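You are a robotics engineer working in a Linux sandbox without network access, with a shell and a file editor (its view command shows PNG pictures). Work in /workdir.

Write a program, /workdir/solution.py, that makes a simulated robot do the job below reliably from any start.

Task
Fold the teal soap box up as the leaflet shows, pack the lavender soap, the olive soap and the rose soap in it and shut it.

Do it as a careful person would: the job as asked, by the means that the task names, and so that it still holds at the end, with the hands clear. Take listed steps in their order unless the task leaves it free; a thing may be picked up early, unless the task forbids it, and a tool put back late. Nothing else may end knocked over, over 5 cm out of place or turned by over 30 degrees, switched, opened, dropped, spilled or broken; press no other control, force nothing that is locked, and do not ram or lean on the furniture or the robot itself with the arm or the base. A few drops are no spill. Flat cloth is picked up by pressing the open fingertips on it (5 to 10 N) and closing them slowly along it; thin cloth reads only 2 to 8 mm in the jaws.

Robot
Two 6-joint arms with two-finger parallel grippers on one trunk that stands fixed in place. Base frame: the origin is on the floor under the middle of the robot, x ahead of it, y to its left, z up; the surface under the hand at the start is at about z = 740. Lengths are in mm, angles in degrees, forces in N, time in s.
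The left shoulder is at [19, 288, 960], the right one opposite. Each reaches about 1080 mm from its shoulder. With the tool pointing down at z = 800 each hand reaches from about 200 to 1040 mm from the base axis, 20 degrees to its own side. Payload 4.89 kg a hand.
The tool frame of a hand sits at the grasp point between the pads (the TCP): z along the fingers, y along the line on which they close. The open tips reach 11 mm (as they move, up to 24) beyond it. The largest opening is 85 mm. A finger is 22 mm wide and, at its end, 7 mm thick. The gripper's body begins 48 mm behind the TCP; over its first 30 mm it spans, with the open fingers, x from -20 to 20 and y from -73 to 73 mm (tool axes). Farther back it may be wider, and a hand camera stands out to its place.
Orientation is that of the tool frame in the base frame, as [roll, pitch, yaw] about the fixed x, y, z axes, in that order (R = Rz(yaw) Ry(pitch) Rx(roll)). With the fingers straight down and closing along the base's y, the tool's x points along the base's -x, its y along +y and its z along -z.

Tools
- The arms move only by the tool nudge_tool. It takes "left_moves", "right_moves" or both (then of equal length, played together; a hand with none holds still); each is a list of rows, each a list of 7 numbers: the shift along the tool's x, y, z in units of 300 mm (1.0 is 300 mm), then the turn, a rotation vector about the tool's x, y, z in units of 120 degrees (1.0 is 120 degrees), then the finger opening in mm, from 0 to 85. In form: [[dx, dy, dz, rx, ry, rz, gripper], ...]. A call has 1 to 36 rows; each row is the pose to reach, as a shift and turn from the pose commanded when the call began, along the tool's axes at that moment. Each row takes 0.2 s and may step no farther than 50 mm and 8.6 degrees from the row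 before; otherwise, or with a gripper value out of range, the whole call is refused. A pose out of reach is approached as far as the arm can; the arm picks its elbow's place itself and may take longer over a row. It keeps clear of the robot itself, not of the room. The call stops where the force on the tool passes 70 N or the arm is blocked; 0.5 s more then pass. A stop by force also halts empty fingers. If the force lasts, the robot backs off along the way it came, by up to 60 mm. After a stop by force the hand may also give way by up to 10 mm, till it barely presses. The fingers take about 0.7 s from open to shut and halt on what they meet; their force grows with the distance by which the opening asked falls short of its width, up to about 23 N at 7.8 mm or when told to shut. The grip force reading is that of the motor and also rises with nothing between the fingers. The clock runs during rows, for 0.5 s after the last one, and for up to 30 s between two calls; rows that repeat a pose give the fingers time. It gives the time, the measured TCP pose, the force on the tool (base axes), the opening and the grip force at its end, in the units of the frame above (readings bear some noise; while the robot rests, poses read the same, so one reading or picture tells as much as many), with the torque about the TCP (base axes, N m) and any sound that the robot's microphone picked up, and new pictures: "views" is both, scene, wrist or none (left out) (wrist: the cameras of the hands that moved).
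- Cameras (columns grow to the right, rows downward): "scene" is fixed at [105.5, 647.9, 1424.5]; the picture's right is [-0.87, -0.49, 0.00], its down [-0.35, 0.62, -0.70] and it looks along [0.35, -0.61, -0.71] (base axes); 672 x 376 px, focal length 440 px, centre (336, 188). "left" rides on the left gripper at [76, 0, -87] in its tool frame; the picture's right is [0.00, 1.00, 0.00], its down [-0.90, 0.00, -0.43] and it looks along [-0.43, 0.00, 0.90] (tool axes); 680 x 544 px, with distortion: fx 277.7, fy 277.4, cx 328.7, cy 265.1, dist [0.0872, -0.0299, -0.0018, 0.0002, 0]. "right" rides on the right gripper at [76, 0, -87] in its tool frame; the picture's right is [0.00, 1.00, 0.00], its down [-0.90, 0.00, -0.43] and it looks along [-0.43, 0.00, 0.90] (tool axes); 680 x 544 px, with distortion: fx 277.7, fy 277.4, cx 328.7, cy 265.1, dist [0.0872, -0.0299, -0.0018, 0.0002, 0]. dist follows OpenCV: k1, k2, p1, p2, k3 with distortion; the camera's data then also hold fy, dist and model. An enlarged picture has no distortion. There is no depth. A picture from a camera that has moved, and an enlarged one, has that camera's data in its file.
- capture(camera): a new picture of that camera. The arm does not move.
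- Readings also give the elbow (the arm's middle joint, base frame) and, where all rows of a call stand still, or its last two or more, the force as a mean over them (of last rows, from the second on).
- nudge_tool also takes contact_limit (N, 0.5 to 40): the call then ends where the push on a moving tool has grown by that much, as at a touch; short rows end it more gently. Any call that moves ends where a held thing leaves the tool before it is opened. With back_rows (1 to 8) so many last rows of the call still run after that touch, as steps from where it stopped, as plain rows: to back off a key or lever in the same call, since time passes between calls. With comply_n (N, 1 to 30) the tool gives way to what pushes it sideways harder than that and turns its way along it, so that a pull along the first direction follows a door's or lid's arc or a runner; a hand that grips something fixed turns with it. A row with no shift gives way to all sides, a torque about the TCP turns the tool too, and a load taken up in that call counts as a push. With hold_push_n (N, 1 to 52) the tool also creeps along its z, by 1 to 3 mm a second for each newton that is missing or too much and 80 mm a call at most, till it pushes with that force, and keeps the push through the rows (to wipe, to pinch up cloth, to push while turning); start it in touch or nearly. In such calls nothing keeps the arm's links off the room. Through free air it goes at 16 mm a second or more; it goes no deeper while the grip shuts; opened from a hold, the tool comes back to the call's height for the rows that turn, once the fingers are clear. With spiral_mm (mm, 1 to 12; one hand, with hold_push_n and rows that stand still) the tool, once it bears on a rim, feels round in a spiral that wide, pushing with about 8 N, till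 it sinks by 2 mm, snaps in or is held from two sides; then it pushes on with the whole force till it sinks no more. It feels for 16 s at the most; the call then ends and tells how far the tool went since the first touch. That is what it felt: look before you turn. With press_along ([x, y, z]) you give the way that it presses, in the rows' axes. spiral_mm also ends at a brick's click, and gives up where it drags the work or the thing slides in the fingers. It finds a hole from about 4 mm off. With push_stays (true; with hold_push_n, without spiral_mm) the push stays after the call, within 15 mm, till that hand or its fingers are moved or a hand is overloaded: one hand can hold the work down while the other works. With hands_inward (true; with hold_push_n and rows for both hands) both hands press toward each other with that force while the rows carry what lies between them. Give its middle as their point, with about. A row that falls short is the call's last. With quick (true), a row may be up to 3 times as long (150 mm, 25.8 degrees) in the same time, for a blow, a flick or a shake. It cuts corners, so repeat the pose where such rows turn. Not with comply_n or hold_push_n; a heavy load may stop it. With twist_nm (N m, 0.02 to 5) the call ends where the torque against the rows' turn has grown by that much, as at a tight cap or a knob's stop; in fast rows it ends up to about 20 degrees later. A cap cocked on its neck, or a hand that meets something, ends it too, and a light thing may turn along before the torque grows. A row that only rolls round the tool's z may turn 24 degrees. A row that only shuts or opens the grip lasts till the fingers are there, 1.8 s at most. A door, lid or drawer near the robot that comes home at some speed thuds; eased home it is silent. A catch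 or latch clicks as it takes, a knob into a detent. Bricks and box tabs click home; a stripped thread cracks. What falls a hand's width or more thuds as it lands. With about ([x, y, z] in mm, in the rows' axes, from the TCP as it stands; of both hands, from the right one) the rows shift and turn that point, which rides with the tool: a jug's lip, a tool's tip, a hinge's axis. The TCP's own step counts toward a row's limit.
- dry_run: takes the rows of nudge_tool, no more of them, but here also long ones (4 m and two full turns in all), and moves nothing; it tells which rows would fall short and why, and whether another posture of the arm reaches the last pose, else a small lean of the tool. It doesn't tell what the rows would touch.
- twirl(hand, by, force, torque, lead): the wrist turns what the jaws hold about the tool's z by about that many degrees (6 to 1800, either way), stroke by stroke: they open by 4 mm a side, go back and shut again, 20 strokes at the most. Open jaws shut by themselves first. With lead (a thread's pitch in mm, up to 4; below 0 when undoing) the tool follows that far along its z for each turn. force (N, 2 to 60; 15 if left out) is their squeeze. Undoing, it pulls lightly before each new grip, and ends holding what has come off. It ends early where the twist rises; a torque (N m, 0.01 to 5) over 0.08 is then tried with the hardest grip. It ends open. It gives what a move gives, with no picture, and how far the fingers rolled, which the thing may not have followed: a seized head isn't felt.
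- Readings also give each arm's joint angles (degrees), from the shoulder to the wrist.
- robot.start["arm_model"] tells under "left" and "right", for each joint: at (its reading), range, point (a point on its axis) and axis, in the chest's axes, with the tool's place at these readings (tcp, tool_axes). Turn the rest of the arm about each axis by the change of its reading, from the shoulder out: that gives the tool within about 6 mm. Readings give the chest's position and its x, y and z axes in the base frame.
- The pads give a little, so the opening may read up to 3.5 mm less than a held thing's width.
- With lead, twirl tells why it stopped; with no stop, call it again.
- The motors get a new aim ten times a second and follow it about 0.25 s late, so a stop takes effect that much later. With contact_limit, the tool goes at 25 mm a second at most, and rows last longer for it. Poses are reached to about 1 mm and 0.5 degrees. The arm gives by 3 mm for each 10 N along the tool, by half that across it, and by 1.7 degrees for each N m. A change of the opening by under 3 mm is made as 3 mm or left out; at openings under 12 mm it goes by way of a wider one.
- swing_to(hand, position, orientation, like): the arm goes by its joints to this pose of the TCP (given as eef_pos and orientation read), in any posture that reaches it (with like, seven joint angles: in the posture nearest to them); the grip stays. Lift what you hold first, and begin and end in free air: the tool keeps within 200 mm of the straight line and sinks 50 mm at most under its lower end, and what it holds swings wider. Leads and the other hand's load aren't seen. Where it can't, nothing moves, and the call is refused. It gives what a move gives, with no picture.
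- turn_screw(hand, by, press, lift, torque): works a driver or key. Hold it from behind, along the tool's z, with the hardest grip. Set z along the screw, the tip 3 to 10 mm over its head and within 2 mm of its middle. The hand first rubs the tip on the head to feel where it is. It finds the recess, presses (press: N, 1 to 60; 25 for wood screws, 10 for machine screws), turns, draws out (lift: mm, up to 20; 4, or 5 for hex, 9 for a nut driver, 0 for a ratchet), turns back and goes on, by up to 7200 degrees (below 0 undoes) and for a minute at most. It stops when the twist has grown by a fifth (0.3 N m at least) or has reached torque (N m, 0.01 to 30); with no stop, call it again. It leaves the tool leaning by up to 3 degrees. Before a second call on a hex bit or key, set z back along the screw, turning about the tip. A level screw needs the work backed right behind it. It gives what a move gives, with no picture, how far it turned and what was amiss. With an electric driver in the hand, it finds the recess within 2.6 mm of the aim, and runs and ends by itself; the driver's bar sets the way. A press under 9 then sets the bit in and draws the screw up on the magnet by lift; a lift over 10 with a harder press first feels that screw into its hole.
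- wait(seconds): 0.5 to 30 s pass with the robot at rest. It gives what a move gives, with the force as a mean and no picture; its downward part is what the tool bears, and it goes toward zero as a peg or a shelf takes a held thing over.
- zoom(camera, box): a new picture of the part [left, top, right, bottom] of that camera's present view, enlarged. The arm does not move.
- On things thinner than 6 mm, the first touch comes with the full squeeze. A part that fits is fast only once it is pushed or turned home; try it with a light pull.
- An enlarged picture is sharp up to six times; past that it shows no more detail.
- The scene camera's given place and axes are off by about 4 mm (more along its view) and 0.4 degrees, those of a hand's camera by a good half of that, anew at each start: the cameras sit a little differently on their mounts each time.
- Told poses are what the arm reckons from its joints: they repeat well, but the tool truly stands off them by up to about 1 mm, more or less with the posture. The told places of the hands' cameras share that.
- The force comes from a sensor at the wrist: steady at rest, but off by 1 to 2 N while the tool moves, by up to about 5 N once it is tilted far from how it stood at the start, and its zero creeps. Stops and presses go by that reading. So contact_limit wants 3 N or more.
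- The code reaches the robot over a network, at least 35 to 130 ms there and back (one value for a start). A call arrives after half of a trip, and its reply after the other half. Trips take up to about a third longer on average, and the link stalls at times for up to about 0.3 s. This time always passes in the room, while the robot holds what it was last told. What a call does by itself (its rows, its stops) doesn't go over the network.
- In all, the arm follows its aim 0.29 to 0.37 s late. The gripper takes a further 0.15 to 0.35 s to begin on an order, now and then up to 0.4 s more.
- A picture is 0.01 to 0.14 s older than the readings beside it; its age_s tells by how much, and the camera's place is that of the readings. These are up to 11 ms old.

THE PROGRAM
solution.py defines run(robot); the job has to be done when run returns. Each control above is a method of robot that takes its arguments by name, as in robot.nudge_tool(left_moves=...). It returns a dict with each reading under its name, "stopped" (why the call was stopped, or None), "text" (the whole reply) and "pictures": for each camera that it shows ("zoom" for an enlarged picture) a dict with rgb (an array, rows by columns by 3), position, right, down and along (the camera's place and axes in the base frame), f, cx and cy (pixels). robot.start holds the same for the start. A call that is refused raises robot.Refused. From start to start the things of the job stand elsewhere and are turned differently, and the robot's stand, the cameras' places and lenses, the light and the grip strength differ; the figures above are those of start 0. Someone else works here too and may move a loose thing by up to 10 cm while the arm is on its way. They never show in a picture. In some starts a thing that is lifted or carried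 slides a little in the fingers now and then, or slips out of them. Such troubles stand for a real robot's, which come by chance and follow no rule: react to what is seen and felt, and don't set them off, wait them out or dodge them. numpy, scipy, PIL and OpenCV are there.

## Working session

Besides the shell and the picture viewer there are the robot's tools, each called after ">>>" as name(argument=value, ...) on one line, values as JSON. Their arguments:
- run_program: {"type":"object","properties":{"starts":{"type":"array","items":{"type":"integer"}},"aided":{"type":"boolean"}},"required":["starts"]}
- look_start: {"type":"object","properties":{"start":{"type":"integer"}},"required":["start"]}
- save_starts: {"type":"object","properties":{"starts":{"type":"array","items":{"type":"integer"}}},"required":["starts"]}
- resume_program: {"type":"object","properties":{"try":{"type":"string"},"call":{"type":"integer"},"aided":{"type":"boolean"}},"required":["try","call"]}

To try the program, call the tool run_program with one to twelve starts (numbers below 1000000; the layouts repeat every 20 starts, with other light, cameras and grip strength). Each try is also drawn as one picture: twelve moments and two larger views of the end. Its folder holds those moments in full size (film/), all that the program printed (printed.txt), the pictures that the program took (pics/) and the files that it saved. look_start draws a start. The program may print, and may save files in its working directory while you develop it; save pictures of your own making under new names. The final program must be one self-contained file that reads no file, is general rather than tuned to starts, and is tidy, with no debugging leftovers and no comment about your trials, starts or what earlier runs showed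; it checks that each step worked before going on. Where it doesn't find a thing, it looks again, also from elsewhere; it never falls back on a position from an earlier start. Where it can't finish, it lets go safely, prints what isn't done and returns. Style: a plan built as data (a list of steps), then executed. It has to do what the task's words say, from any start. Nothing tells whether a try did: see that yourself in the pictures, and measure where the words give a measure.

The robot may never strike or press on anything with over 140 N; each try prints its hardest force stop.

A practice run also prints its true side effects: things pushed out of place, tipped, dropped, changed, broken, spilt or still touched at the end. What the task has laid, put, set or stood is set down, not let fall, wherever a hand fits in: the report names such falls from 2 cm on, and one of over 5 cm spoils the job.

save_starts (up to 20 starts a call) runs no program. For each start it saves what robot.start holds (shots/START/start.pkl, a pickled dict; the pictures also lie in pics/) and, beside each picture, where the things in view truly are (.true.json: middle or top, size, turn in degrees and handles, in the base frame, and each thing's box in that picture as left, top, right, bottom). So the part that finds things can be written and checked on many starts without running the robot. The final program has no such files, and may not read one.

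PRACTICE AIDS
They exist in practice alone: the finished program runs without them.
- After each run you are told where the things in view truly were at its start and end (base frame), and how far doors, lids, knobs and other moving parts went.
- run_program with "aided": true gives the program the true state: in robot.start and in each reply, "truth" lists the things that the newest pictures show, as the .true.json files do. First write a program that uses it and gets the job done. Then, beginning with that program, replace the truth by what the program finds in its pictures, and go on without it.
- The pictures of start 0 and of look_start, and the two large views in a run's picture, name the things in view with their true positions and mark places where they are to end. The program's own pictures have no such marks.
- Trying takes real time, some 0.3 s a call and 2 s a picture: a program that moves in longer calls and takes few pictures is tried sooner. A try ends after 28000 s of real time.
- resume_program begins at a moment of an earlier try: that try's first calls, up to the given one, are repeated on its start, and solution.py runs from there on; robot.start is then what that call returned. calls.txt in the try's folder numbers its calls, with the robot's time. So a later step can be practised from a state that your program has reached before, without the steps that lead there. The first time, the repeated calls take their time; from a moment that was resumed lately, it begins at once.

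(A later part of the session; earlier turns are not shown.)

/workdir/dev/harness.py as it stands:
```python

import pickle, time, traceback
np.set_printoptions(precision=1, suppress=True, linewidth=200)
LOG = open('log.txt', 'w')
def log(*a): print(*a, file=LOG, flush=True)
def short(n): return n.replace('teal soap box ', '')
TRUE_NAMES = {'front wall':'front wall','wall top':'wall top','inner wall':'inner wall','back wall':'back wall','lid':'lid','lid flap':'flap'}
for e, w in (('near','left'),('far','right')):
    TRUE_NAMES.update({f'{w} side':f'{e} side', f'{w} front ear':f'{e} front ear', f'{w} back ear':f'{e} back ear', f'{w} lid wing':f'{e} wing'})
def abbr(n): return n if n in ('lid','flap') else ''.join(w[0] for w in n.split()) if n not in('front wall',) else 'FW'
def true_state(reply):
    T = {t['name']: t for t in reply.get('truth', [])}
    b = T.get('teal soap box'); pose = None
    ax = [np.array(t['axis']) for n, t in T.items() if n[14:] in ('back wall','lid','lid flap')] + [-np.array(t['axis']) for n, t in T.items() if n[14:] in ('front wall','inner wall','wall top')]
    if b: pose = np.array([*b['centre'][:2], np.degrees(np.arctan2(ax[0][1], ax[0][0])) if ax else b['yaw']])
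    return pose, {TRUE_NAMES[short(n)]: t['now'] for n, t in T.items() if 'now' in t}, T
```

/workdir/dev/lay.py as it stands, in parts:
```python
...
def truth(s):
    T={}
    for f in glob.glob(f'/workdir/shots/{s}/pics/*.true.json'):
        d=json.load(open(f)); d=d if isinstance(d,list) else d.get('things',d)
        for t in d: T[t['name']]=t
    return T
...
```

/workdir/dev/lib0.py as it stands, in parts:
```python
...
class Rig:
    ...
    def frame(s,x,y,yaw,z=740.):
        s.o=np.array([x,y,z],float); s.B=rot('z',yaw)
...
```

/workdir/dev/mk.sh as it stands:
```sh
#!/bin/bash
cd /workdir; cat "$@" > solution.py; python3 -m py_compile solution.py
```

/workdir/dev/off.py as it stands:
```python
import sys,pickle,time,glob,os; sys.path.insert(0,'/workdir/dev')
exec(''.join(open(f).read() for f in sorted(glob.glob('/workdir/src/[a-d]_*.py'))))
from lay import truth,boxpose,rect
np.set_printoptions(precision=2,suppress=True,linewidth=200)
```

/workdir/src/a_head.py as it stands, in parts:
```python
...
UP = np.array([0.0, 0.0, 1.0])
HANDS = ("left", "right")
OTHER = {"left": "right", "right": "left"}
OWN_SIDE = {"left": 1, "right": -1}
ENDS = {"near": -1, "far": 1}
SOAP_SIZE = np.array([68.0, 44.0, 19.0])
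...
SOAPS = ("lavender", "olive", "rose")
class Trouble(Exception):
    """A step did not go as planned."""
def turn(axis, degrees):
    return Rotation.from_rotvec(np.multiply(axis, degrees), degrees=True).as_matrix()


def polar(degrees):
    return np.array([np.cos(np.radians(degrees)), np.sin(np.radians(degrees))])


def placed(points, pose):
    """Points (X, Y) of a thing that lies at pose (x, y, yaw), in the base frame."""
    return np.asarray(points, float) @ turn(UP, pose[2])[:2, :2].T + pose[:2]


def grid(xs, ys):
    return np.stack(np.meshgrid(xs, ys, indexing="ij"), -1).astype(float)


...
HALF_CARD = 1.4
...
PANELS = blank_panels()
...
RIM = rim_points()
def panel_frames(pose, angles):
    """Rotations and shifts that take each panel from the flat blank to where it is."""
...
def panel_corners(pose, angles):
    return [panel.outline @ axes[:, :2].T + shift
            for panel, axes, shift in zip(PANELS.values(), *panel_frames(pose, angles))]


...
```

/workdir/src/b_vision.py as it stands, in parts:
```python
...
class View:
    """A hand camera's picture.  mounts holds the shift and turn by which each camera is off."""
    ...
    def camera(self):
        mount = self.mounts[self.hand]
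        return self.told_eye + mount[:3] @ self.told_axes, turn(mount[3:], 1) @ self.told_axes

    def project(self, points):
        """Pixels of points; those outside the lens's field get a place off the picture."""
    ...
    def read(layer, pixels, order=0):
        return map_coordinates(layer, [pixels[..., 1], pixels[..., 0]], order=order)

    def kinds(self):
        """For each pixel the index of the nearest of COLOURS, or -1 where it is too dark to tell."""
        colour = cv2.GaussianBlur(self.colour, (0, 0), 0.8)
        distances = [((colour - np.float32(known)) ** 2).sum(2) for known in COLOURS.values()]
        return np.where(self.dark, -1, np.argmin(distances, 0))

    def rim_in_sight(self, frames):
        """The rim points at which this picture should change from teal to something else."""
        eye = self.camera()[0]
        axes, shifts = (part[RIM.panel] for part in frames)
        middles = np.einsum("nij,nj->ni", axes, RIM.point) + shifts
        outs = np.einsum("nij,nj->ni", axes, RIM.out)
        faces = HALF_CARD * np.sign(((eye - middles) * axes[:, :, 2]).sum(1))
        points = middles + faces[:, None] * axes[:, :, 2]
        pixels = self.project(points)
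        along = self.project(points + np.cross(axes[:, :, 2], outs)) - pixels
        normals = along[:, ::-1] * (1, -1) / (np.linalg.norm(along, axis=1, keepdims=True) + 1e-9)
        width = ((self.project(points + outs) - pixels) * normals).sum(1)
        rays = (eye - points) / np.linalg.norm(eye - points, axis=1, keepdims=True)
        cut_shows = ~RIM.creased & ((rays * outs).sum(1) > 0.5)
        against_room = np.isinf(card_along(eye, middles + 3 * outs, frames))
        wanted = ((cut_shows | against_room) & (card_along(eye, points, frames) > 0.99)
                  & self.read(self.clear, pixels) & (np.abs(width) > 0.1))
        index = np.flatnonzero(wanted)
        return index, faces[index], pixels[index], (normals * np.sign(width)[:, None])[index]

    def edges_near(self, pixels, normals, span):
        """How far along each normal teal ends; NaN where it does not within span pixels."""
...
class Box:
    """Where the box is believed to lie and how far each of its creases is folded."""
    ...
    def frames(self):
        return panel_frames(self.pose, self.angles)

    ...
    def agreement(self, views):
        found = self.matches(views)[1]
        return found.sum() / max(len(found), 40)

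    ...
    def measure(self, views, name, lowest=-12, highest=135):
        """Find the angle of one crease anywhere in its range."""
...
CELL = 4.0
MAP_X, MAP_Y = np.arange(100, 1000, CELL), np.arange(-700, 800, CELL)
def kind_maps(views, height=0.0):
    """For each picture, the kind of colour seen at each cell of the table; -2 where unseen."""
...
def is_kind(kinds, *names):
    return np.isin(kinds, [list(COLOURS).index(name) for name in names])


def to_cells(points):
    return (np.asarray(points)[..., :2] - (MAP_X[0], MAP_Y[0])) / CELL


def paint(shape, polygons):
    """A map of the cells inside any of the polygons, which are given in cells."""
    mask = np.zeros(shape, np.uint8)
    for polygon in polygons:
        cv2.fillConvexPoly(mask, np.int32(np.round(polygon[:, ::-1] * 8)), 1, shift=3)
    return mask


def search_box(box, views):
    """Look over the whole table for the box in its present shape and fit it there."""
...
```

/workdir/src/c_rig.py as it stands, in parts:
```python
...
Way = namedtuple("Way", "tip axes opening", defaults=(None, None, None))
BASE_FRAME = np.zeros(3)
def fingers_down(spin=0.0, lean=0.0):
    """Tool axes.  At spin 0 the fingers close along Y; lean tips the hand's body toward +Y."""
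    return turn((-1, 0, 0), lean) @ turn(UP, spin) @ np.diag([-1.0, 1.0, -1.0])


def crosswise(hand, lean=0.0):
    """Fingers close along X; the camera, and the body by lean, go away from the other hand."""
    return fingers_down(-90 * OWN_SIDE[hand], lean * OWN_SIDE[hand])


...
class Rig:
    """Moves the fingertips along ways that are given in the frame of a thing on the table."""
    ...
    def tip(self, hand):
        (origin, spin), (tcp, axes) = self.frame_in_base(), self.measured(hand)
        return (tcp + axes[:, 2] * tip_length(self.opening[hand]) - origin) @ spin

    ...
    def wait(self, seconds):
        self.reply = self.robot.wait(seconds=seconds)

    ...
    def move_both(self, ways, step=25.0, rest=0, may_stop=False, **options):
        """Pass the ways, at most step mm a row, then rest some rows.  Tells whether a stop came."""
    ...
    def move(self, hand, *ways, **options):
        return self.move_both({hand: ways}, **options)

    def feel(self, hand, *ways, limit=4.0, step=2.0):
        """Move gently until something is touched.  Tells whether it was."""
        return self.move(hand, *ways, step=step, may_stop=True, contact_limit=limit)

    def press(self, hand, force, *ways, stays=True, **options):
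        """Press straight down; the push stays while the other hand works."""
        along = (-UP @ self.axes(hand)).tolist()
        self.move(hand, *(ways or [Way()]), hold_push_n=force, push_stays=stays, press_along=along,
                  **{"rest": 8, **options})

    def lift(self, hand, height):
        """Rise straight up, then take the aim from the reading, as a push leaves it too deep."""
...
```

View /tmp/a.png

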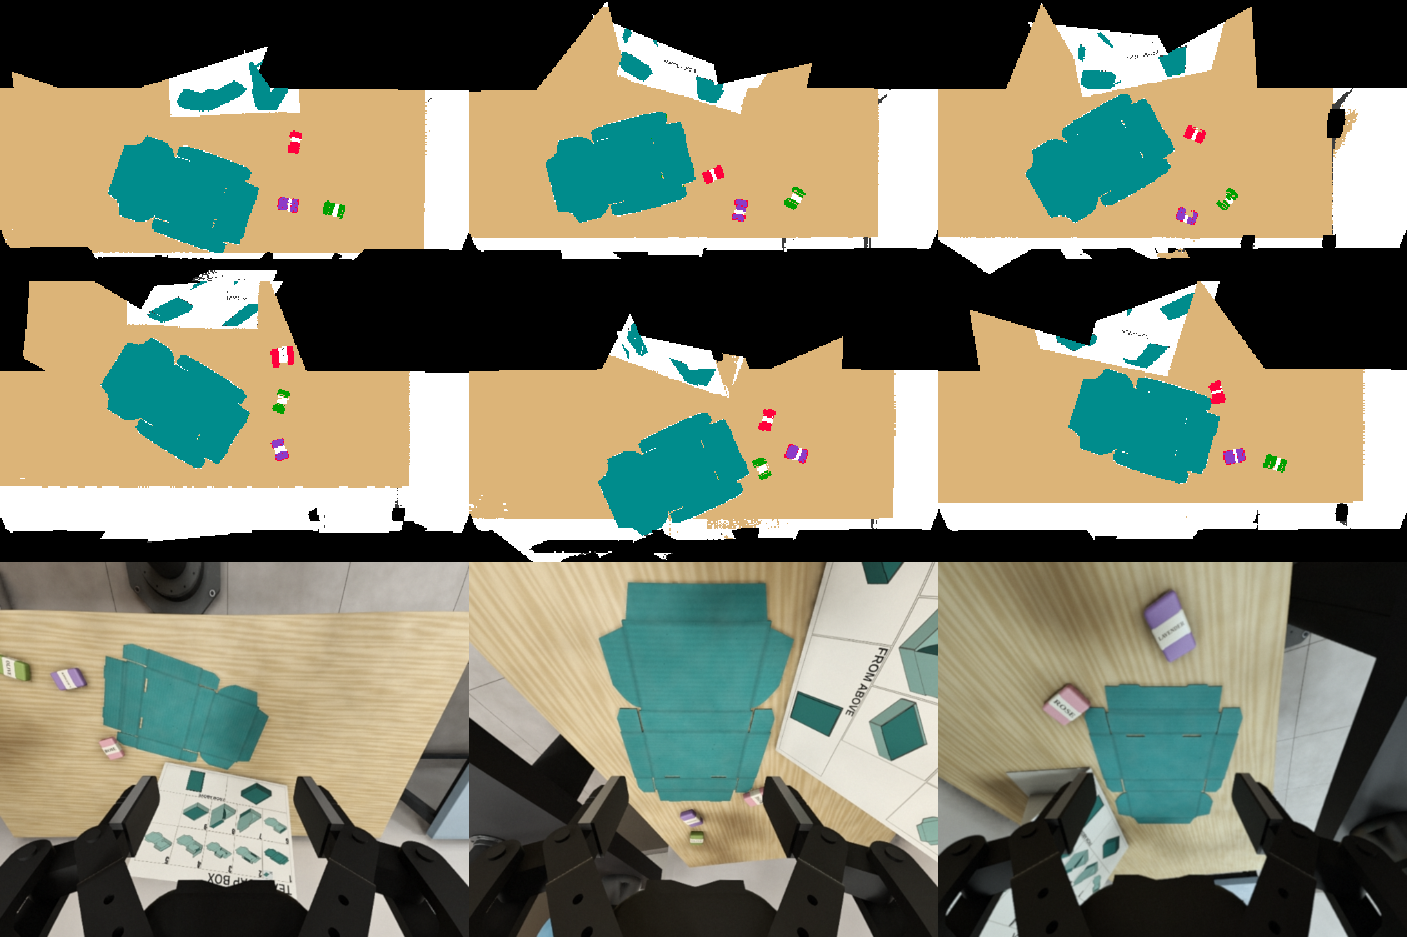

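```bash
cd /workdir
cat > src/d_room.py <<'E'

# ---------------------------------------------------------------- soaps, and room to work

def soap_outline(pose, spacing=6.0):
    half = SOAP_SIZE[:2] / 2
    corners = half * [(-1, -1), (1, -1), (1, 1), (-1, 1), (-1, -1)]
    sides = [np.linspace(a, b, int(np.linalg.norm(b - a) / spacing)) for a, b in zip(corners, corners[1:])]
    return placed(np.vstack(sides), pose)


def spot_soap(name, views):
    """The pose of a soap that lies flat, from the picture that shows it best; None if none does."""
    ways = polar(np.arange(0, 360, 15.0))
    corners = (SOAP_SIZE[:2] / 2 - 4) * [(-1, -1), (1, -1), (1, 1), (-1, 1)]
    found = []
    for view in views:
        eye = view.camera()[0]
        mask = is_kind(view.kinds(), name) & view.clear
        mask = cv2.morphologyEx(mask.astype(np.uint8), cv2.MORPH_OPEN, np.ones((4, 4)))
        cells = grid(MAP_X, MAP_Y)
        seen = view.read(mask, view.project(np.dstack([cells, np.full(cells.shape[:2], 15.0)])))
        heaps = cv2.blur(seen.astype(np.float32), (17, 17))
        if heaps.max() < 0.15:
            continue
        middle = cells[np.unravel_index(np.argmax(cv2.GaussianBlur(heaps, (0, 0), 3)), heaps.shape)]
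        near = middle + grid(*[np.arange(-60, 60, 0.7)] * 2).reshape(-1, 2)
        points = near[view.read(mask, view.project(np.c_[near, np.full(len(near), 15.0)])) > 0]
        extents = np.percentile(points @ ways, 99.7, axis=0)

        def misfit(values):
            top = placed(corners, values[:3])
            foot = top + (eye[:2] - top) * 11 / (eye[2] - 4)
            return (np.vstack([top, foot]) @ ways).max(0) + 3 + values[3] - extents

        x, y = np.linalg.eigh(np.cov(points.T))[1][:, 1]
        fit = least_squares(misfit, [*points.mean(0), np.degrees(np.arctan2(y, x)), 0])
        error = np.sqrt(np.mean(fit.fun ** 2)) + abs(fit.x[3]) / 2
        if error < 3.0:
            found.append((error + np.linalg.norm(eye - (*middle, 0)) / 150, fit.x[:3]))
    return min(found, key=lambda entry: entry[0])[1] if found else None


def box_rim(box, pose, lowest=-5.0):
    """The box's rim points from that height up, seen from above."""
    axes, shifts = (part[RIM.panel] for part in panel_frames(pose, box.angles))
    points = np.einsum("nij,nj->ni", axes, RIM.point) + shifts
    return points[points[:, 2] > lowest, :2]


# Where the hands go round the box, with the room each place needs from tall things and from soaps.
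WORK_SPOTS = np.array([
    (160, 10, 54, 34), (-160, 10, 54, 34), (155, 104, 50, 30), (-155, 104, 50, 30),
    (155, -104, 50, 30), (-155, -104, 50, 30), (150, 200, 50, 34), (-150, 200, 50, 34),
    (0, -190, 70, 40), (0, -280, 75, 0), (0, 300, 75, 40), (0, 400, 80, 0)], float)
TABLE_SPOTS = np.array([(-171, 10), (-158, 200)], float)


class Room:
    """The table's near edge, and how far each place on the table is from anything tall."""

    def __init__(self, views, box, soaps):
        maps = kind_maps(views)
        seen = (maps > -2).sum(0)
        bare = (2 * is_kind(maps, "table").sum(0) >= seen) & (seen > 0)
        known = [to_cells(part) for part in panel_corners(box.pose, box.angles)]
        known = cv2.dilate(paint(bare.shape, known), np.ones((5, 5)))
        for pose in soaps.values():
            known |= cv2.dilate(paint(bare.shape, [to_cells(soap_outline(pose))]), np.ones((11, 11)))
        free = cv2.medianBlur((bare | (known > 0)).astype(np.uint8), 3)
        abreast = np.abs(MAP_Y - box.pose[1]) < 350
        self.edge = MAP_X[np.argmax(free[:, abreast].mean(1) > 0.6)]
        free[MAP_X < self.edge + 20] = 1
        self.distances = cv2.distanceTransform(free, cv2.DIST_L2, 5) * CELL - CELL / 2

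    def from_tall(self, points):
        return map_coordinates(self.distances, np.moveaxis(to_cells(points), -1, 0), order=1)

    @staticmethod
    def from_soaps(points, soaps):
        distances = np.full(np.shape(points)[:-1], 500.0)
        for pose in soaps:
            beyond = np.abs((points - pose[:2]) @ turn(UP, pose[2])[:2, :2]) - SOAP_SIZE[:2] / 2
            distances = np.minimum(distances, np.linalg.norm(np.maximum(beyond, 0), axis=-1))
        return distances

    def want_of_room(self, places, yaw, soaps, margin=0.0):
        """By how many mm the hands would be cramped with the box at each of these places."""
        spots = places[..., None, :] + placed(WORK_SPOTS[:, :2], (0, 0, yaw))
        feet = places[..., None, 0] + placed(TABLE_SPOTS, (0, 0, yaw))[:, 0]
        wants = [WORK_SPOTS[:, 2] - self.from_tall(spots), WORK_SPOTS[:, 3] - self.from_soaps(spots, soaps),
                 self.edge - feet]
        return np.maximum(np.concatenate(wants, -1).max(-1) + margin, 0)

    def can_slide(self, box, goal, soaps):
        rim = box_rim(box, (0, 0, 0))[::3]
        gaps = []
        for share in np.linspace(0, 1, 16):
            points = placed(rim, box.pose + share * (goal - box.pose))
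            gaps.append(min(self.from_tall(points).min(), self.from_soaps(points, soaps).min()))
        return np.all(gaps >= np.minimum(gaps[0] - 2 + np.arange(16), 14))

    def best_place(self, box, soaps):
        """The best pose to work at that the box can be slid to in one go."""
        places = grid(np.arange(340, 680, 4.0), np.arange(-100, 380, 10.0)).reshape(-1, 2)
        yaws = np.arange(-33, 34, 3.0)
        costs = np.array([
            self.want_of_room(places, yaw, soaps, margin=12) + 0.04 * np.maximum(places[:, 1] - 120, 0)
            + 0.03 * np.linalg.norm(places - box.pose[:2], axis=1) + 0.5 * max(abs(yaw) - 6, 0)
            + 0.03 * abs(yaw - box.pose[2]) for yaw in yaws])
        for index in np.argsort(costs, axis=None)[:6000:3]:
            row, column = np.unravel_index(index, costs.shape)
            goal = np.array([*places[column], yaws[row]])
            if self.can_slide(box, goal, soaps):
                return goal
        return box.pose

E
cat > /tmp/m.py <<'E'
exec(open('dev/off.py').read())
from collections import Counter
C=Counter();N=Counter()
for d in sorted(glob.glob('runs/027*')):
    s=int(d.split('start')[1]); M={h:np.zeros(6) for h in HANDS}; T=truth(s)
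    V=[View(p,h,M) for h,p in pickle.load(open(d+'/views.pkl','rb'))]
    B=Box(); search_box(B,V[:2]); B.fit(V,mounts=M)
    for v in V[2:]:
        idx,_,px,n=v.rim_in_sight(B.frames()); o=v.edges_near(px,n,2.5)
        for i,oo in zip(idx,o):
            k=(list(PANELS)[RIM.panel[i]].replace('near ','').replace('far ',''),abs(round(RIM.out[i][0],1))*int(np.sign(RIM.out[i][0]*RIM.point[i][0])),round(RIM.out[i][1],1)); N[k]+=1; C[k]+=np.isnan(oo)
    t=time.time(); S={n:spot_soap(n,V) for n in SOAPS}
    E=[]
    for n,p in S.items():
        tt=T[n+' soap']; e=p-[*tt['centre'][:2],tt['yaw']]; e[2]=(e[2]+90)%180-90; E.append(np.round(e,1).tolist())
    R=Room(V,B,S); t1=time.time()-t; g=R.best_place(B,S.values())
    print(s,E,R.edge,B.pose,g,R.want_of_room(g[:2],g[2],S.values(),12),'%.1f %.1f'%(t1,time.time()-t))
print({k:(int(C[k]),N[k]) for k in N if C[k]>.15*N[k]})
E
python3 /tmp/m.py | sed 's/np.float64//g'
```

```text
13 [[0.3, 2.4, 0.1], [0.3, -2.0, 1.0], [2.9, 2.3, -0.5]] 192.0 [361.25 157.45 -19.52] [400. 120.   6.] 0.0 1.5 1.7
15 [[-4.7, 0.9, 0.4], [2.7, 0.1, -0.5], [-1.8, 1.3, -0.1]] 240.0 [474.39 257.97  14.68] [480. 280.   6.] 0.0 1.4 1.6
17 [[1.2, 2.0, -1.1], [2.2, 0.1, 0.2], [-1.7, -1.1, 0.2]] 240.0 [517.51 232.21  30.42] [476. 200.   3.] 0.0 1.4 1.6
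2 [[1.1, -1.4, 0.6], [2.4, 0.9, -2.1], [1.1, 1.0, -0.2]] 344.0 [582.36 191.06 -32.11] [556. 140.  -6.] 0.0 1.4 1.5
4 [[0.8, 0.0, -0.9], [-2.9, 1.7, 0.3], [1.3, 0.5, -0.6]] 240.0 [400.68  91.99  24.53] [424. 170.   3.] 0.0 1.4 1.6
6 [[-0.1, -0.1, -0.5], [2.6, -2.5, -0.9], [2.5, 0.8, 1.2]] 292.0 [522.01  84.47 -17.56] [480. 120.   3.] 0.0 1.5 1.6
{('front wall', (1.0), (-0.0)): (303, 368), ('back wall', (0.0), (1.0)): (27, 36), ('side', (0.0), (-1.0)): (30, 36), ('side', (0.0), (1.0)): (22, 36), ('front ear', (-1.0), (0.0)): (319, 457)}
```

```bash
cd /workdir; sed -i 's/middles + 3 \* outs/middles + 5.5 * outs/' src/b_vision.py; sed -i 's/np.ones((4, 4)))/np.ones((3, 3)))/' src/d_room.py
cat > src/e_steps.py <<'E'

# ---------------------------------------------------------------- the job's state, and looking

class Job:
    def __init__(self, robot):
        self.rig, self.box = Rig(robot), Box()
        self.room, self.soaps = None, {}

    def park(self, *hands):
        """Take hands up to where they are clear of the box and their cameras overlook it."""
        rig = self.rig
        rig.frame = self.box.pose
        for hand in hands:
            if rig.tip(hand)[2] < 100:
                rig.lift(hand, 110)
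        at_the_lid = self.box.angles["inner wall"] > 60
        away = {"left": 290 if at_the_lid else 200, "right": -160}
        rig.move_both({hand: [Way((0, away[hand], 230), crosswise(hand, 15))] for hand in hands}, step=40, rest=2)

    def look(self, *hands, crease=None):
        """Fit the box to new pictures, after measuring a crease that has just been worked on."""
        views = [self.rig.view(hand) for hand in hands]
        if crease:
            self.box.measure(views, crease)
        self.box.fit(views)
        self.rig.frame = self.box.pose
        if self.box.agreement(views) < 0.55:
            raise Trouble("the box does not look as expected")
        return views

    def find_box(self):
        self.park(*HANDS)
        views = [self.rig.view(hand) for hand in HANDS]
        search_box(self.box, views)
        self.rig.frame = self.box.pose
        if self.box.agreement(views) < 0.55:
            raise Trouble("the box is not to be seen")
        self.note_soaps(views)

    def note_soaps(self, views):
        spotted = {name: spot_soap(name, views) for name in SOAPS}
        self.soaps.update({name: pose for name, pose in spotted.items() if pose is not None})
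        return spotted

    def overview(self, stations):
        """Pictures from high over the table, with the hands at these distances from the robot."""
        rig, views = self.rig, []
        rig.frame = BASE_FRAME
        rig.move_both({hand: [Way((*rig.tip(hand)[:2], 450))] for hand in HANDS}, step=40)
        for x in stations:
            rig.move_both({"left": [Way((x, 260, 450), fingers_down())],
                           "right": [Way((x, -200, 450), fingers_down())]}, step=40, rest=2)
            views += [rig.view(hand) for hand in HANDS]
        return views

    def hold(self, hand, x, y, lean=25):
        """Pin the box to the table with one hand's fingertips."""
        rig = self.rig
        here = rig.tip(hand)
        if here[2] < 20 and np.linalg.norm(here[:2] - (x, y)) < 8:
            return rig.press(hand, 28)
        height = 25 if here[2] < 20 and np.linalg.norm(here[:2] - (x, y)) < 50 else 100
        if here[2] < height:
            rig.lift(hand, height)
        rig.move(hand, Way((x, y, height), crosswise(hand, lean), 0))
        if rig.feel(hand, Way((x, y, 8)), limit=7, step=5) and rig.tip(hand)[2] > 14:
            raise Trouble("something lies where the box is to be held")
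        rig.press(hand, 28)


def survey(job):
    """Find the blank, the soaps and the free table, and calibrate the cameras on the blank."""
    rig, box = job.rig, job.box
    rig.mounts.update({hand: np.zeros(6) for hand in HANDS})
    views = job.overview((440, 640))
    search_box(box, views)
    if box.agreement(views) < 0.3:
        raise Trouble("the blank is not to be seen")
    rig.frame = box.pose
    rig.move_both({hand: [Way((40, 30 + 190 * OWN_SIDE[hand], 280), fingers_down())] for hand in HANDS},
                  step=40, rest=2)
    views += [rig.view(hand) for hand in HANDS]
    job.park(*HANDS)
    views += [rig.view(hand) for hand in HANDS]
    box.fit(views, mounts=rig.mounts)
    if min(box.agreement(views[:4]), box.agreement(views[4:])) < 0.7:
        raise Trouble("the pictures of the blank disagree")
    job.note_soaps(views)
    job.room = Room(views, box, job.soaps)


def make_room(job):
    """Slide the box under two fingertips to where the hands can get at all its edges."""
    rig, box = job.rig, job.box
    for _ in range(4):
        soaps = list(job.soaps.values())
        goal = job.room.best_place(box, soaps)
        now, then = (job.room.want_of_room(pose[:2], pose[2], soaps, margin=4) for pose in (box.pose, goal))
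        if now <= then and np.all(np.abs(goal - box.pose) < (30, 50, 6)):
            break
        rig.move("left", Way((0, 15, 100), crosswise("left"), 70))
        if rig.feel("left", Way((0, 15, 4)), limit=7, step=5) and rig.tip("left")[2] > 10:
            raise Trouble("something lies on the box")
        rig.press("left", 8, stays=False)
        height = rig.tip("left")[2]
        rig.frame = goal
        rig.press("left", 8, Way((0, 15, height), crosswise("left")), stays=False, step=8, rest=2)
        job.find_box()
    if job.room.want_of_room(box.pose[:2], box.pose[2], job.soaps.values()) > 10:
        raise Trouble("there is no room to work round the box")


# ---------------------------------------------------------------- folding

# The section of two shut fingertips across their pads: (out from the middle, up from the tip).
TIP_SECTION = np.array([(0, 0), (6, 0), (11, 6), (12.5, 9)])
SET_PER_DEGREE = 0.63
CREASE_SECONDS = 8


def section(origin, out):
    """Turns (distance out from a crease, height) into a point of the box frame."""
    return lambda distance, height: np.array([*np.add(origin, np.multiply(out, distance)), height])


def prise(rig, hand, at, length, axes, angle, push=12.0, linger=0):
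    """Lift a flat panel off the table by pushing on its cut edge along the arc that it takes."""
    outward = at(1, 0) - at(0, 0)
    rig.move(hand, Way(at(length + 14, 90), axes, 0), Way(at(length + 14, 30)))
    heights = (10, 6, 3, 2, 1, 0, -1, -2, -3, -4, -5)
    touched = rig.feel(hand, *(Way(at(length + 14, height)) for height in heights), step=5)
    floor = rig.tip(hand)[2]
    if not touched or floor > 1.8:
        raise Trouble("the table beside the panel is not where it should be")
    aim = length + 4
    rig.move(hand, Way(at(length + 9, floor)), Way(at(aim, floor - 0.7)), step=1.5, rest=2)
    for _ in range(6):
        missing = push - rig.force(hand) @ outward
        if missing < 1.5:
            break
        aim -= np.clip(missing / 2.6, 0.6, 2.5)
        rig.move(hand, Way(at(aim, floor - 0.7)), step=1.5, rest=2)
    else:
        raise Trouble("the panel's edge is not felt")
    edge = (rig.tip(hand) - at(0, 0)) @ outward

    def arc(angle, overlap):
        cos, sin = polar(angle)
        return Way(at(edge - length + (length - overlap) * cos, floor + (length - overlap) * sin))

    rig.move(hand, *(arc(a, edge - aim) for a in np.arange(2.5, angle + 1, 2.5)), rest=2)
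    if linger:
        rig.wait(linger)
    rig.move(hand, *map(arc, np.linspace(angle, 10, 8), np.linspace(edge - aim, -8, 8)),
             Way(at(length + 22, 8)), step=8)


def behind_panel(at, length, angle):
    """The way of the shut fingers that holds a panel at that angle from outside."""
    along, normal = polar(angle), polar(angle - 90)
    if angle <= 90:
        return Way(at(12.5 + length * along[0] + HALF_CARD * along[1], max(1, length * along[1] - 16.6)))
    corners = TIP_SECTION[1:] * (-1, 1)
    contact = (0, HALF_CARD) + (length - 11.5) * along + HALF_CARD * normal
    return Way(at(*(contact - corners[np.argmin(corners @ normal)])))


def push_over(rig, hand, at, length, axes, angle, linger):
    """Push a panel that already stands off the table to that angle, and let it spring back."""
    if rig.tip(hand)[2] > 30:
        rig.move(hand, Way(at(length + 22, 90), axes, 0), Way(at(length + 22, 8)))
    rig.move(hand, Way(at(length + 22, 1)), *(behind_panel(at, length, a) for a in np.linspace(15, angle, 20)),
             step=8, rest=2)
    if linger:
        rig.wait(linger)
    rig.move(hand, *(behind_panel(at, length, a) for a in np.linspace(angle, 0.4 * angle, 8)), step=12)


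def stand_up(job, name, station, axes, bend, wanted, linger=CREASE_SECONDS):
    """Overbend a panel with the left hand until it rests within the wanted range of angles."""
    panel = PANELS[name]
    at = section(panel.hinge + station * np.abs(panel.out[::-1]), panel.out)
    length = ((panel.outline - panel.hinge) @ panel.out).max()
    for _ in range(3):
        if job.box.angles[name] < 17:
            prise(job.rig, "left", at, length, axes, 60, linger=3)
        push_over(job.rig, "left", at, length, axes, bend, linger)
        job.park("left")
        job.look("left", crease=name)
        angle = job.box.angles[name]
        if angle >= wanted[0]:
            break
        if angle > wanted[0] - 25:
            bend = min(bend + (wanted[0] + 2 - angle) / SET_PER_DEGREE, 172)
    if not wanted[0] - 3 <= angle <= wanted[1]:
        raise Trouble(f"the {name} rests at {angle:.0f} degrees")


def fold_side(job, end):
    job.hold("right", -20 * ENDS[end], -30)
    job.look("left")
    job.box.angles.update({f"{end} front ear": -20.0, f"{end} back ear": -20.0})
    stand_up(job, f"{end} side", 10, crosswise("left"), 150, (85, 96))


def fold_ear(job, end, row):
    """Sweep an ear inward with one finger and pinch it toward its side to set the crease."""
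    rig, name = job.rig, f"{end} {row} ear"
    hand = "left" if row == "back" else "right"
    sign, row_sign = ENDS[end], OWN_SIDE[hand]

    def way(pad, along, opening, height=12):
        return Way((sign * (101.5 + pad + opening / 2), row_sign * (68.2 + along), height),
                   crosswise(hand, 8), opening)

    if rig.tip(hand)[2] < 100:
        job.park(hand)
    job.hold(OTHER[hand], -20 * sign, -30 * row_sign)
    job.look(hand, crease=name)
    gap = 22
    for _ in range(3):
        outside = 30 + 0.9 * max(0, -job.box.angles[name])
        rig.move(hand, way(outside, 36, 0, 90), way(outside, 36, 0))
        rig.move(hand, way(10, 36, 0), way(-8, 32, 20), way(-20, 22, 40), way(-28, 10, 55), way(-30, -5, 55),
                 way(-28, -18, 55), way(-24, -28, 50), step=6)
        rig.move(hand, *map(way, np.linspace(-24, 2 - gap, 5)[1:], [-28] * 4, np.linspace(50, gap, 5)[1:]), rest=3)
        rig.wait(CREASE_SECONDS)
        rig.move(hand, way(-24, -26, 34), way(-30, -15, 42), way(-32, 0, 48), way(-32, 15, 50), way(-30, 30, 50),
                 step=8)
        job.park(hand)
        job.look(hand, crease=name)
        angle = job.box.angles[name]
        if angle >= 80:
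            break
        gap -= 3 if angle > 60 else 0
    if not 75 <= angle <= 108:
        raise Trouble(f"the {name} rests at {angle:.0f} degrees")


def raise_front_wall(job):
    """Crease the top of the front wall, then push the wall upright by the panel beyond it."""
    rig, box = job.rig, job.box
    job.hold("left", 0, 0)
    job.look("right")
    if box.angles["front wall"] < 20:
        prise(rig, "right", section((0, -119), (0, -1)), 48, fingers_down(), 65, push=14, linger=CREASE_SECONDS)
        rig.lift("right", 60)

    def way(distance, height):
        return Way((0, -81 - distance, height - 5.5), crosswise("right", 30), 0)

    def arc(angles):
        return [way(*(60.5 * polar(angle) + (0, HALF_CARD))) for angle in angles]

    rig.move("right", way(113, 50), way(108, 12))
    rig.move("right", way(88, 12), way(73, 16), *arc(np.linspace(24, 105, 11)), step=5, rest=2)
    rig.wait(CREASE_SECONDS)
    rig.move("right", *arc((90, 75, 60, 45)), way(68, 50), step=10)
    job.park("right")
    box.angles.update({"wall top": 27.0, "inner wall": 1.5})
    job.look("right", crease="front wall")
    if not 35 < box.angles["front wall"] < 75:
        raise Trouble("the front wall has not come up")


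def tuck_inner_wall(job):
    """Roll the inner wall over the ears with one finger while the other backs the front wall."""
    rig, box = job.rig, job.box

    def finger(front, top, inner, distance):
        normal = polar(270 - front - top - inner)
        contact = ((-71.5, HALF_CARD) + 45.1 * polar(180 - front) + 6.6 * polar(180 - front - top)
                   + distance * polar(180 - front - top - inner) + HALF_CARD * normal)
        return contact - TIP_SECTION[np.argmin(TIP_SECTION @ normal)]

    def way(spot, opening=48):
        return Way((0, spot[0] - opening / 2, spot[1]), fingers_down(), opening)

    def pinching(inner):
        spot = finger(90, 90, inner, 28 + inner / 90 * 8)
        return way(spot, spot[0] + 73 + 8 * max(0, (50 - inner) / 30))

    job.hold("left", 0, 45, lean=32)
    job.look("right")
    y, z = finger(min(35, box.angles["front wall"] - 12), 28, 2, 28)
    rig.move("right", way((y - 10, 130)), way((y - 10, z)))
    rig.move("right", *map(way, (finger(a, 22 + 8 * a / 45, 8, 29) for a in np.linspace(45, 90, 7))), step=5, rest=2)
    rig.move("right", *map(way, (finger(90, top, 10, 28) for top in np.linspace(45, 90, 6))), step=4, rest=2)
    rig.move("right", *map(pinching, range(20, 91, 10)), step=2, rest=3, may_stop=True)
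    rig.move("right", Way((0, -68.2, 9), opening=0), rest=5)
    rig.move("right", Way((0, -68.2, 9), opening=30), rest=5)
    job.park("right")
    box.angles.update({"front wall": 90.0, "wall top": 76.0, "inner wall": 103.0,
                       **{f"{end} {part}": 89.0 for end in ENDS for part in ("side", "front ear")}})
    job.look("right")


def click_tabs(job):
    """Press the top of the front wall until the tabs have clicked into their slots."""
    rig, clicks = job.rig, 0
    for x, force in ((0, 20), (-55, 28), (55, 28), (0, 40)):
        rig.move("right", Way((x, -68, 90), crosswise("right"), 0), Way((x, -68, 55)))
        rig.press("right", force, stays=False, rest=12)
        clicks += rig.reply["text"].count("click")
        rig.lift("right", 90)
        if clicks >= 2:
            break
    job.box.angles.update({"front wall": 90.0, "wall top": 85.0, "inner wall": 95.0})
    job.park(*HANDS)
    job.look(*HANDS)
    if clicks < 2:
        raise Trouble("the tabs have not clicked home")


def fold_wing(job, end):
    job.hold("right", -15 * ENDS[end], 135)
    job.look("left")
    stand_up(job, f"{end} wing", 200, crosswise("left"), 160, (88, 104))


def crease_flap(job):
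    """The flap is only bent to a right angle: what spring is left in it holds the lid shut."""
    job.hold("right", 15, 135)
    job.look("left")
    stand_up(job, "flap", 0, fingers_down(), 92, (35, 65), linger=0)


def under_lid(back, lid, distance, lean):
    """The way of the left fingertips against the lid's outer face, that far from its crease."""
    normal = polar(back + lid - 90)
    stand_off = HALF_CARD + 4 + 7 * abs(polar(-lean) @ normal) - 4 * (polar(90 - lean) @ normal)
    spot = (71.5, HALF_CARD) + 45.2 * polar(back) + distance * polar(back + lid) + stand_off * normal
    return Way((0, *spot), crosswise("left", lean), 0)


def raise_lid(distance=108):
    """The ways that take the lid, from behind, up to where the back wall stands."""
    return [Way((0, 300, 45), crosswise("left", 45), 0), Way((0, 255, 42)),
            *(under_lid(back, 3, distance, np.interp(back, (45, 90), (45, 25))) for back in np.linspace(30, 90, 9))]


def raise_back_wall(job):
    """Lift the lid by a wing, then push it upright from behind to set the back wall's crease."""
    rig, box = job.rig, job.box
    hinge = np.array([0, 71.5, HALF_CARD])

    def at_wing(angle, opening, pull=0.0, off=0.0):
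        tilt = turn((1, 0, 0), angle)
        axes = tilt @ crosswise("left", 32)
        return Way(hinge + tilt @ ((-97, 198 + pull, 16) - hinge) - off * axes[:, 2], axes, opening)

    job.hold("right", 0, -15)
    job.look("left")
    now = box.angles["back wall"]
    if now < 20:
        rig.move("left", at_wing(now, 20, off=110), at_wing(now, 20))
        rig.move("left", at_wing(now, 0), rest=4)
        try:
            rig.move("left", *(at_wing(angle, 0, pull=1) for angle in np.linspace(now + 4, 58, 12)), rest=2)
            rig.wait(6)
            rig.move("left", *(at_wing(angle, 0, pull=0.5) for angle in np.linspace(54, 28, 6)), rest=1)
        finally:
            rig.move("left", Way(opening=20), rest=3)
            rig.move("left", Way(rig.tip("left") - 70 * rig.axes("left")[:, 2]))
        job.park("left")
        job.look("left", crease="back wall")
        if box.angles["back wall"] < 20:
            raise Trouble("the lid has not come up")
    rig.move("left", raise_lid()[0])
    rig.move("left", *raise_lid()[1:], under_lid(90, 8, 108, 24), step=10, rest=2)
    rig.wait(CREASE_SECONDS)
    rig.move("left", *raise_lid()[::-1], step=15)
    job.park("left")
    job.look("left", crease="back wall")
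    if box.angles["back wall"] < 35:
        raise Trouble("the back wall has not come up")


# ---------------------------------------------------------------- packing and shutting

def approach_soap(job, name):
    """Bring the open right hand over a soap, looking until it is seen to lie still there."""
    rig = job.rig
    for _ in range(5):
        if name not in job.soaps:
            job.note_soaps(job.overview((440, 640)))
            job.park(*HANDS)
            continue
        x, y, yaw = expected = job.soaps.pop(name)
        rig.frame = np.array([x, y, yaw % 180 - 90])
        rig.move("right", Way((0, 0, 130), fingers_down(), 82), step=35, rest=2)
        seen = job.note_soaps([rig.view("right")])[name]
        if seen is not None and np.linalg.norm(seen[:2] - expected[:2]) < 12:
            rig.frame = np.array([*seen[:2], rig.frame[2] + (seen[2] - rig.frame[2]) % 180 - 90])
            return
    raise Trouble(f"the {name} soap is not to be found")


def pack(job, name, slot):
    rig = job.rig
    job.park("right")
    job.note_soaps(job.look(*HANDS))
    approach_soap(job, name)
    rig.move("right", Way((0, 0, 40), fingers_down()))
    if rig.feel("right", Way((0, 0, 5)), limit=6, step=5):
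        raise Trouble(f"the fingers do not fit round the {name} soap")
    rig.move("right", Way((0, 0, 2), opening=60), rest=5)
    if abs(rig.gap("right") - SOAP_SIZE[0]) > 4.5:
        raise Trouble(f"the {name} soap is not in the hand")
    rig.move("right", Way((0, 0, 60)))
    rig.frame = job.box.pose
    rig.move("right", Way((slot, 0, 60), fingers_down()), Way((slot, 0, 14)))
    rig.feel("right", Way((slot, 0, -2)))
    rig.move("right", Way(opening=78), rest=3)
    job.park("right")
    seen = job.note_soaps(job.look("right"))[name]
    log("   soap", seen if seen is None else (seen[:2]-job.box.pose[:2]) @ turn(UP, job.box.pose[2])[:2,:2])


def shut(job):
    """Bring the lid down with the left hand while the right steers the flap in behind the front wall."""
    rig, box = job.rig, job.box

    def lid_at(rise):
        return under_lid(90.5, 89.5 - rise, 64 + rise / 10, 42)

    def guide(y, height):
        return Way((0, y - 11, height), crosswise("right"), 0)

    job.park(*HANDS)
    job.look(*HANDS)
    rig.move("right", Way((0, -62, 100), crosswise("right", 40), 0), Way((0, -61, 57)))
    rig.press("right", 20)
    rig.move("left", raise_lid()[0])
    rig.move("left", *raise_lid()[1:], under_lid(90.5, 12, 95, 32), under_lid(90.5, 24, 75, 40), lid_at(55), lid_at(45),
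             step=10, rest=2)
    peek(job, "45")
    rig.lift("right", 75)
    rig.move("right", Way((0, -125, 80)), guide(-105, 80))
    rig.move("left", lid_at(38), lid_at(32), lid_at(27), step=5, rest=2)
    peek(job, "27")
    rig.move("right", guide(-85, 72), guide(-70, 65), guide(-59, 60), step=6, rest=2)
    peek(job, "tuck")
    rig.move_both({"left": [lid_at(23), lid_at(19)], "right": [guide(-59, 51), guide(-59, 50.5)]}, step=2, rest=2)
    peek(job, "19")
    rig.move("left", lid_at(15), lid_at(11), step=1.5, rest=2)
    peek(job, "11")
    rig.move("right", guide(-90, 60), Way((0, -130, 120)), step=10)
    peek(job, "off")
    rig.move("left", lid_at(5), lid_at(0), lid_at(-4), step=1.5, rest=3)
    peek(job, "-4")
    rig.move("left", Way(rig.tip("left") + 10 * UP), step=3)
    box.angles.update({"back wall": 90.0, "lid": 91.0, "flap": 89.0})
    job.park(*HANDS)
    rig.wait(10)
    job.look(*HANDS, crease="lid")
    if box.angles["lid"] < 86:
        raise Trouble("the lid has sprung open")

E
cat > src/f_plan.py <<'E'

# ---------------------------------------------------------------- the plan

Step = namedtuple("Step", "title action arguments", defaults=((),))
PLAN = [
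    Step("look over the table", survey),
    Step("slide the blank to where there is room", make_room),
    Step("fold the far side up", fold_side, ("far",)),
    Step("fold the near side up", fold_side, ("near",)),
    Step("fold the near back ear in", fold_ear, ("near", "back")),
    Step("fold the far back ear in", fold_ear, ("far", "back")),
    Step("fold the far front ear in", fold_ear, ("far", "front")),
    Step("fold the near front ear in", fold_ear, ("near", "front")),
    Step("raise the front wall", raise_front_wall),
    Step("tuck the inner wall in over the ears", tuck_inner_wall),
    Step("click the tabs home", click_tabs),
    Step("fold the far wing up", fold_wing, ("far",)),
    Step("fold the near wing up", fold_wing, ("near",)),
    Step("crease the flap", crease_flap),
    Step("raise the back wall", raise_back_wall),
    Step("pack the lavender soap", pack, ("lavender", -57)),
    Step("pack the olive soap", pack, ("olive", 0)),
    Step("pack the rose soap", pack, ("rose", 57)),
    Step("shut the lid", shut),
]
E
cat >> dev/harness.py <<'E'

STATE = {'truth': {}, 'n': 0}
_view = Rig.view
def _v(self, hand):
    r = self.robot.capture(camera=hand)
    STATE['last'] = r; STATE['n'] += 1
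    pose, ang, T = true_state(r); STATE['truth'].update(ang)
    if pose is not None: STATE['pose'] = pose
    v = View(r['pictures'][hand], hand, self.mounts); v.true = (pose, ang, T)
    return v
Rig.view = _v
_look = Job.look
def _l(self, *hands, crease=None):
    before = (self.box.pose.copy(), dict(self.box.angles)); got = []
    keep = self.rig.view
    self.rig.view = lambda h: got.append(keep(h)) or got[-1]
    try: return _look(self, *hands, crease=crease)
    finally:
        del self.rig.view
        pickle.dump(dict(before=before, crease=crease, mounts=self.rig.mounts, views=[(v.hand, v.lens, v.true) for v in got], truth=dict(STATE['truth'])), open('look%03d.pkl' % STATE['n'], 'wb'))
        tr = STATE['truth']; A = self.box.angles
        s = '  L%d %.2f' % (STATE['n'], self.box.agreement(got))
        if 'pose' in STATE: s += ' e%s' % (self.box.pose - STATE['pose'])
        if crease: s += ' %s=%.0f/%s' % (abbr(crease), A[crease], tr.get(crease))
        s += ' ' + ' '.join('%s%.0f/%.0f' % (abbr(n), A[n], tr[n]) for n in A if n != crease and n in tr and abs(A[n] - tr[n]) > 4 and any(n in v.true[1] for v in got))
        log(s)
Job.look = _l
PEEK = True
def peek(job, tag, hand='right', only=('lid', 'flap', 'back wall')):
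    if not PEEK: return
    g = job.rig; pose, ang, T = true_state(g.robot.capture(camera=hand))
    log('   ', tag, *['%s%s F%s' % (h[0], g.tip(h), g.force(h)) for h in HANDS], {abbr(n): ang.get(n) for n in only}, pose if pose is None else pose[:2])
_both = Rig.move_both
def _b(self, ways, **kw):
    try: return _both(self, ways, **kw)
    finally:
        extra = [l for l in self.reply['text'].split('\n') if not l.startswith(('clock', 'left_', 'right_', 'chest', 'left joints', 'right joints', 'stops so far', 'stopped'))]
        if extra: log('   text:', extra)
        if self.reply['stopped'] and 'changed by as much' not in self.reply['stopped']: log('   ', self.reply['stopped'][:110])
        for h in ways:
            f = np.linalg.norm(self.force(h))
            if f > 32 and 'hold_push_n' not in kw: log('    force', h, self.force(h), self.tip(h))
Rig.move_both = _b
def dev_run(robot, first=0, last=99, state=None):
    job = Job(robot)
    if state: job.box, job.room, job.soaps, m, job.rig.opening = pickle.load(open(state, 'rb')); job.rig.mounts.update(m); job.rig.frame = job.box.pose
    for i, step in enumerate(PLAN):
        if not first <= i <= last: continue
        log(i, step.title, 't%.0f' % job.rig.reply['clock'], job.box.pose)
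        pickle.dump((dict(pose=job.box.pose, angles=job.box.angles), job.soaps, job.rig.mounts, job.rig.opening), open('state%02d.pkl' % i, 'wb'))
        try: step.action(job, *step.arguments)
        except Trouble as e:
            log('TROUBLE', e); break
        except Exception: log(traceback.format_exc()); break
    log('end', {abbr(n): a for n, a in STATE['truth'].items()})
E
cat > /tmp/x.py <<'E'
def run(robot): dev_run(robot)
E
dev/mk.sh src/*.py dev/harness.py /tmp/x.py
```

```text
(no output)
```

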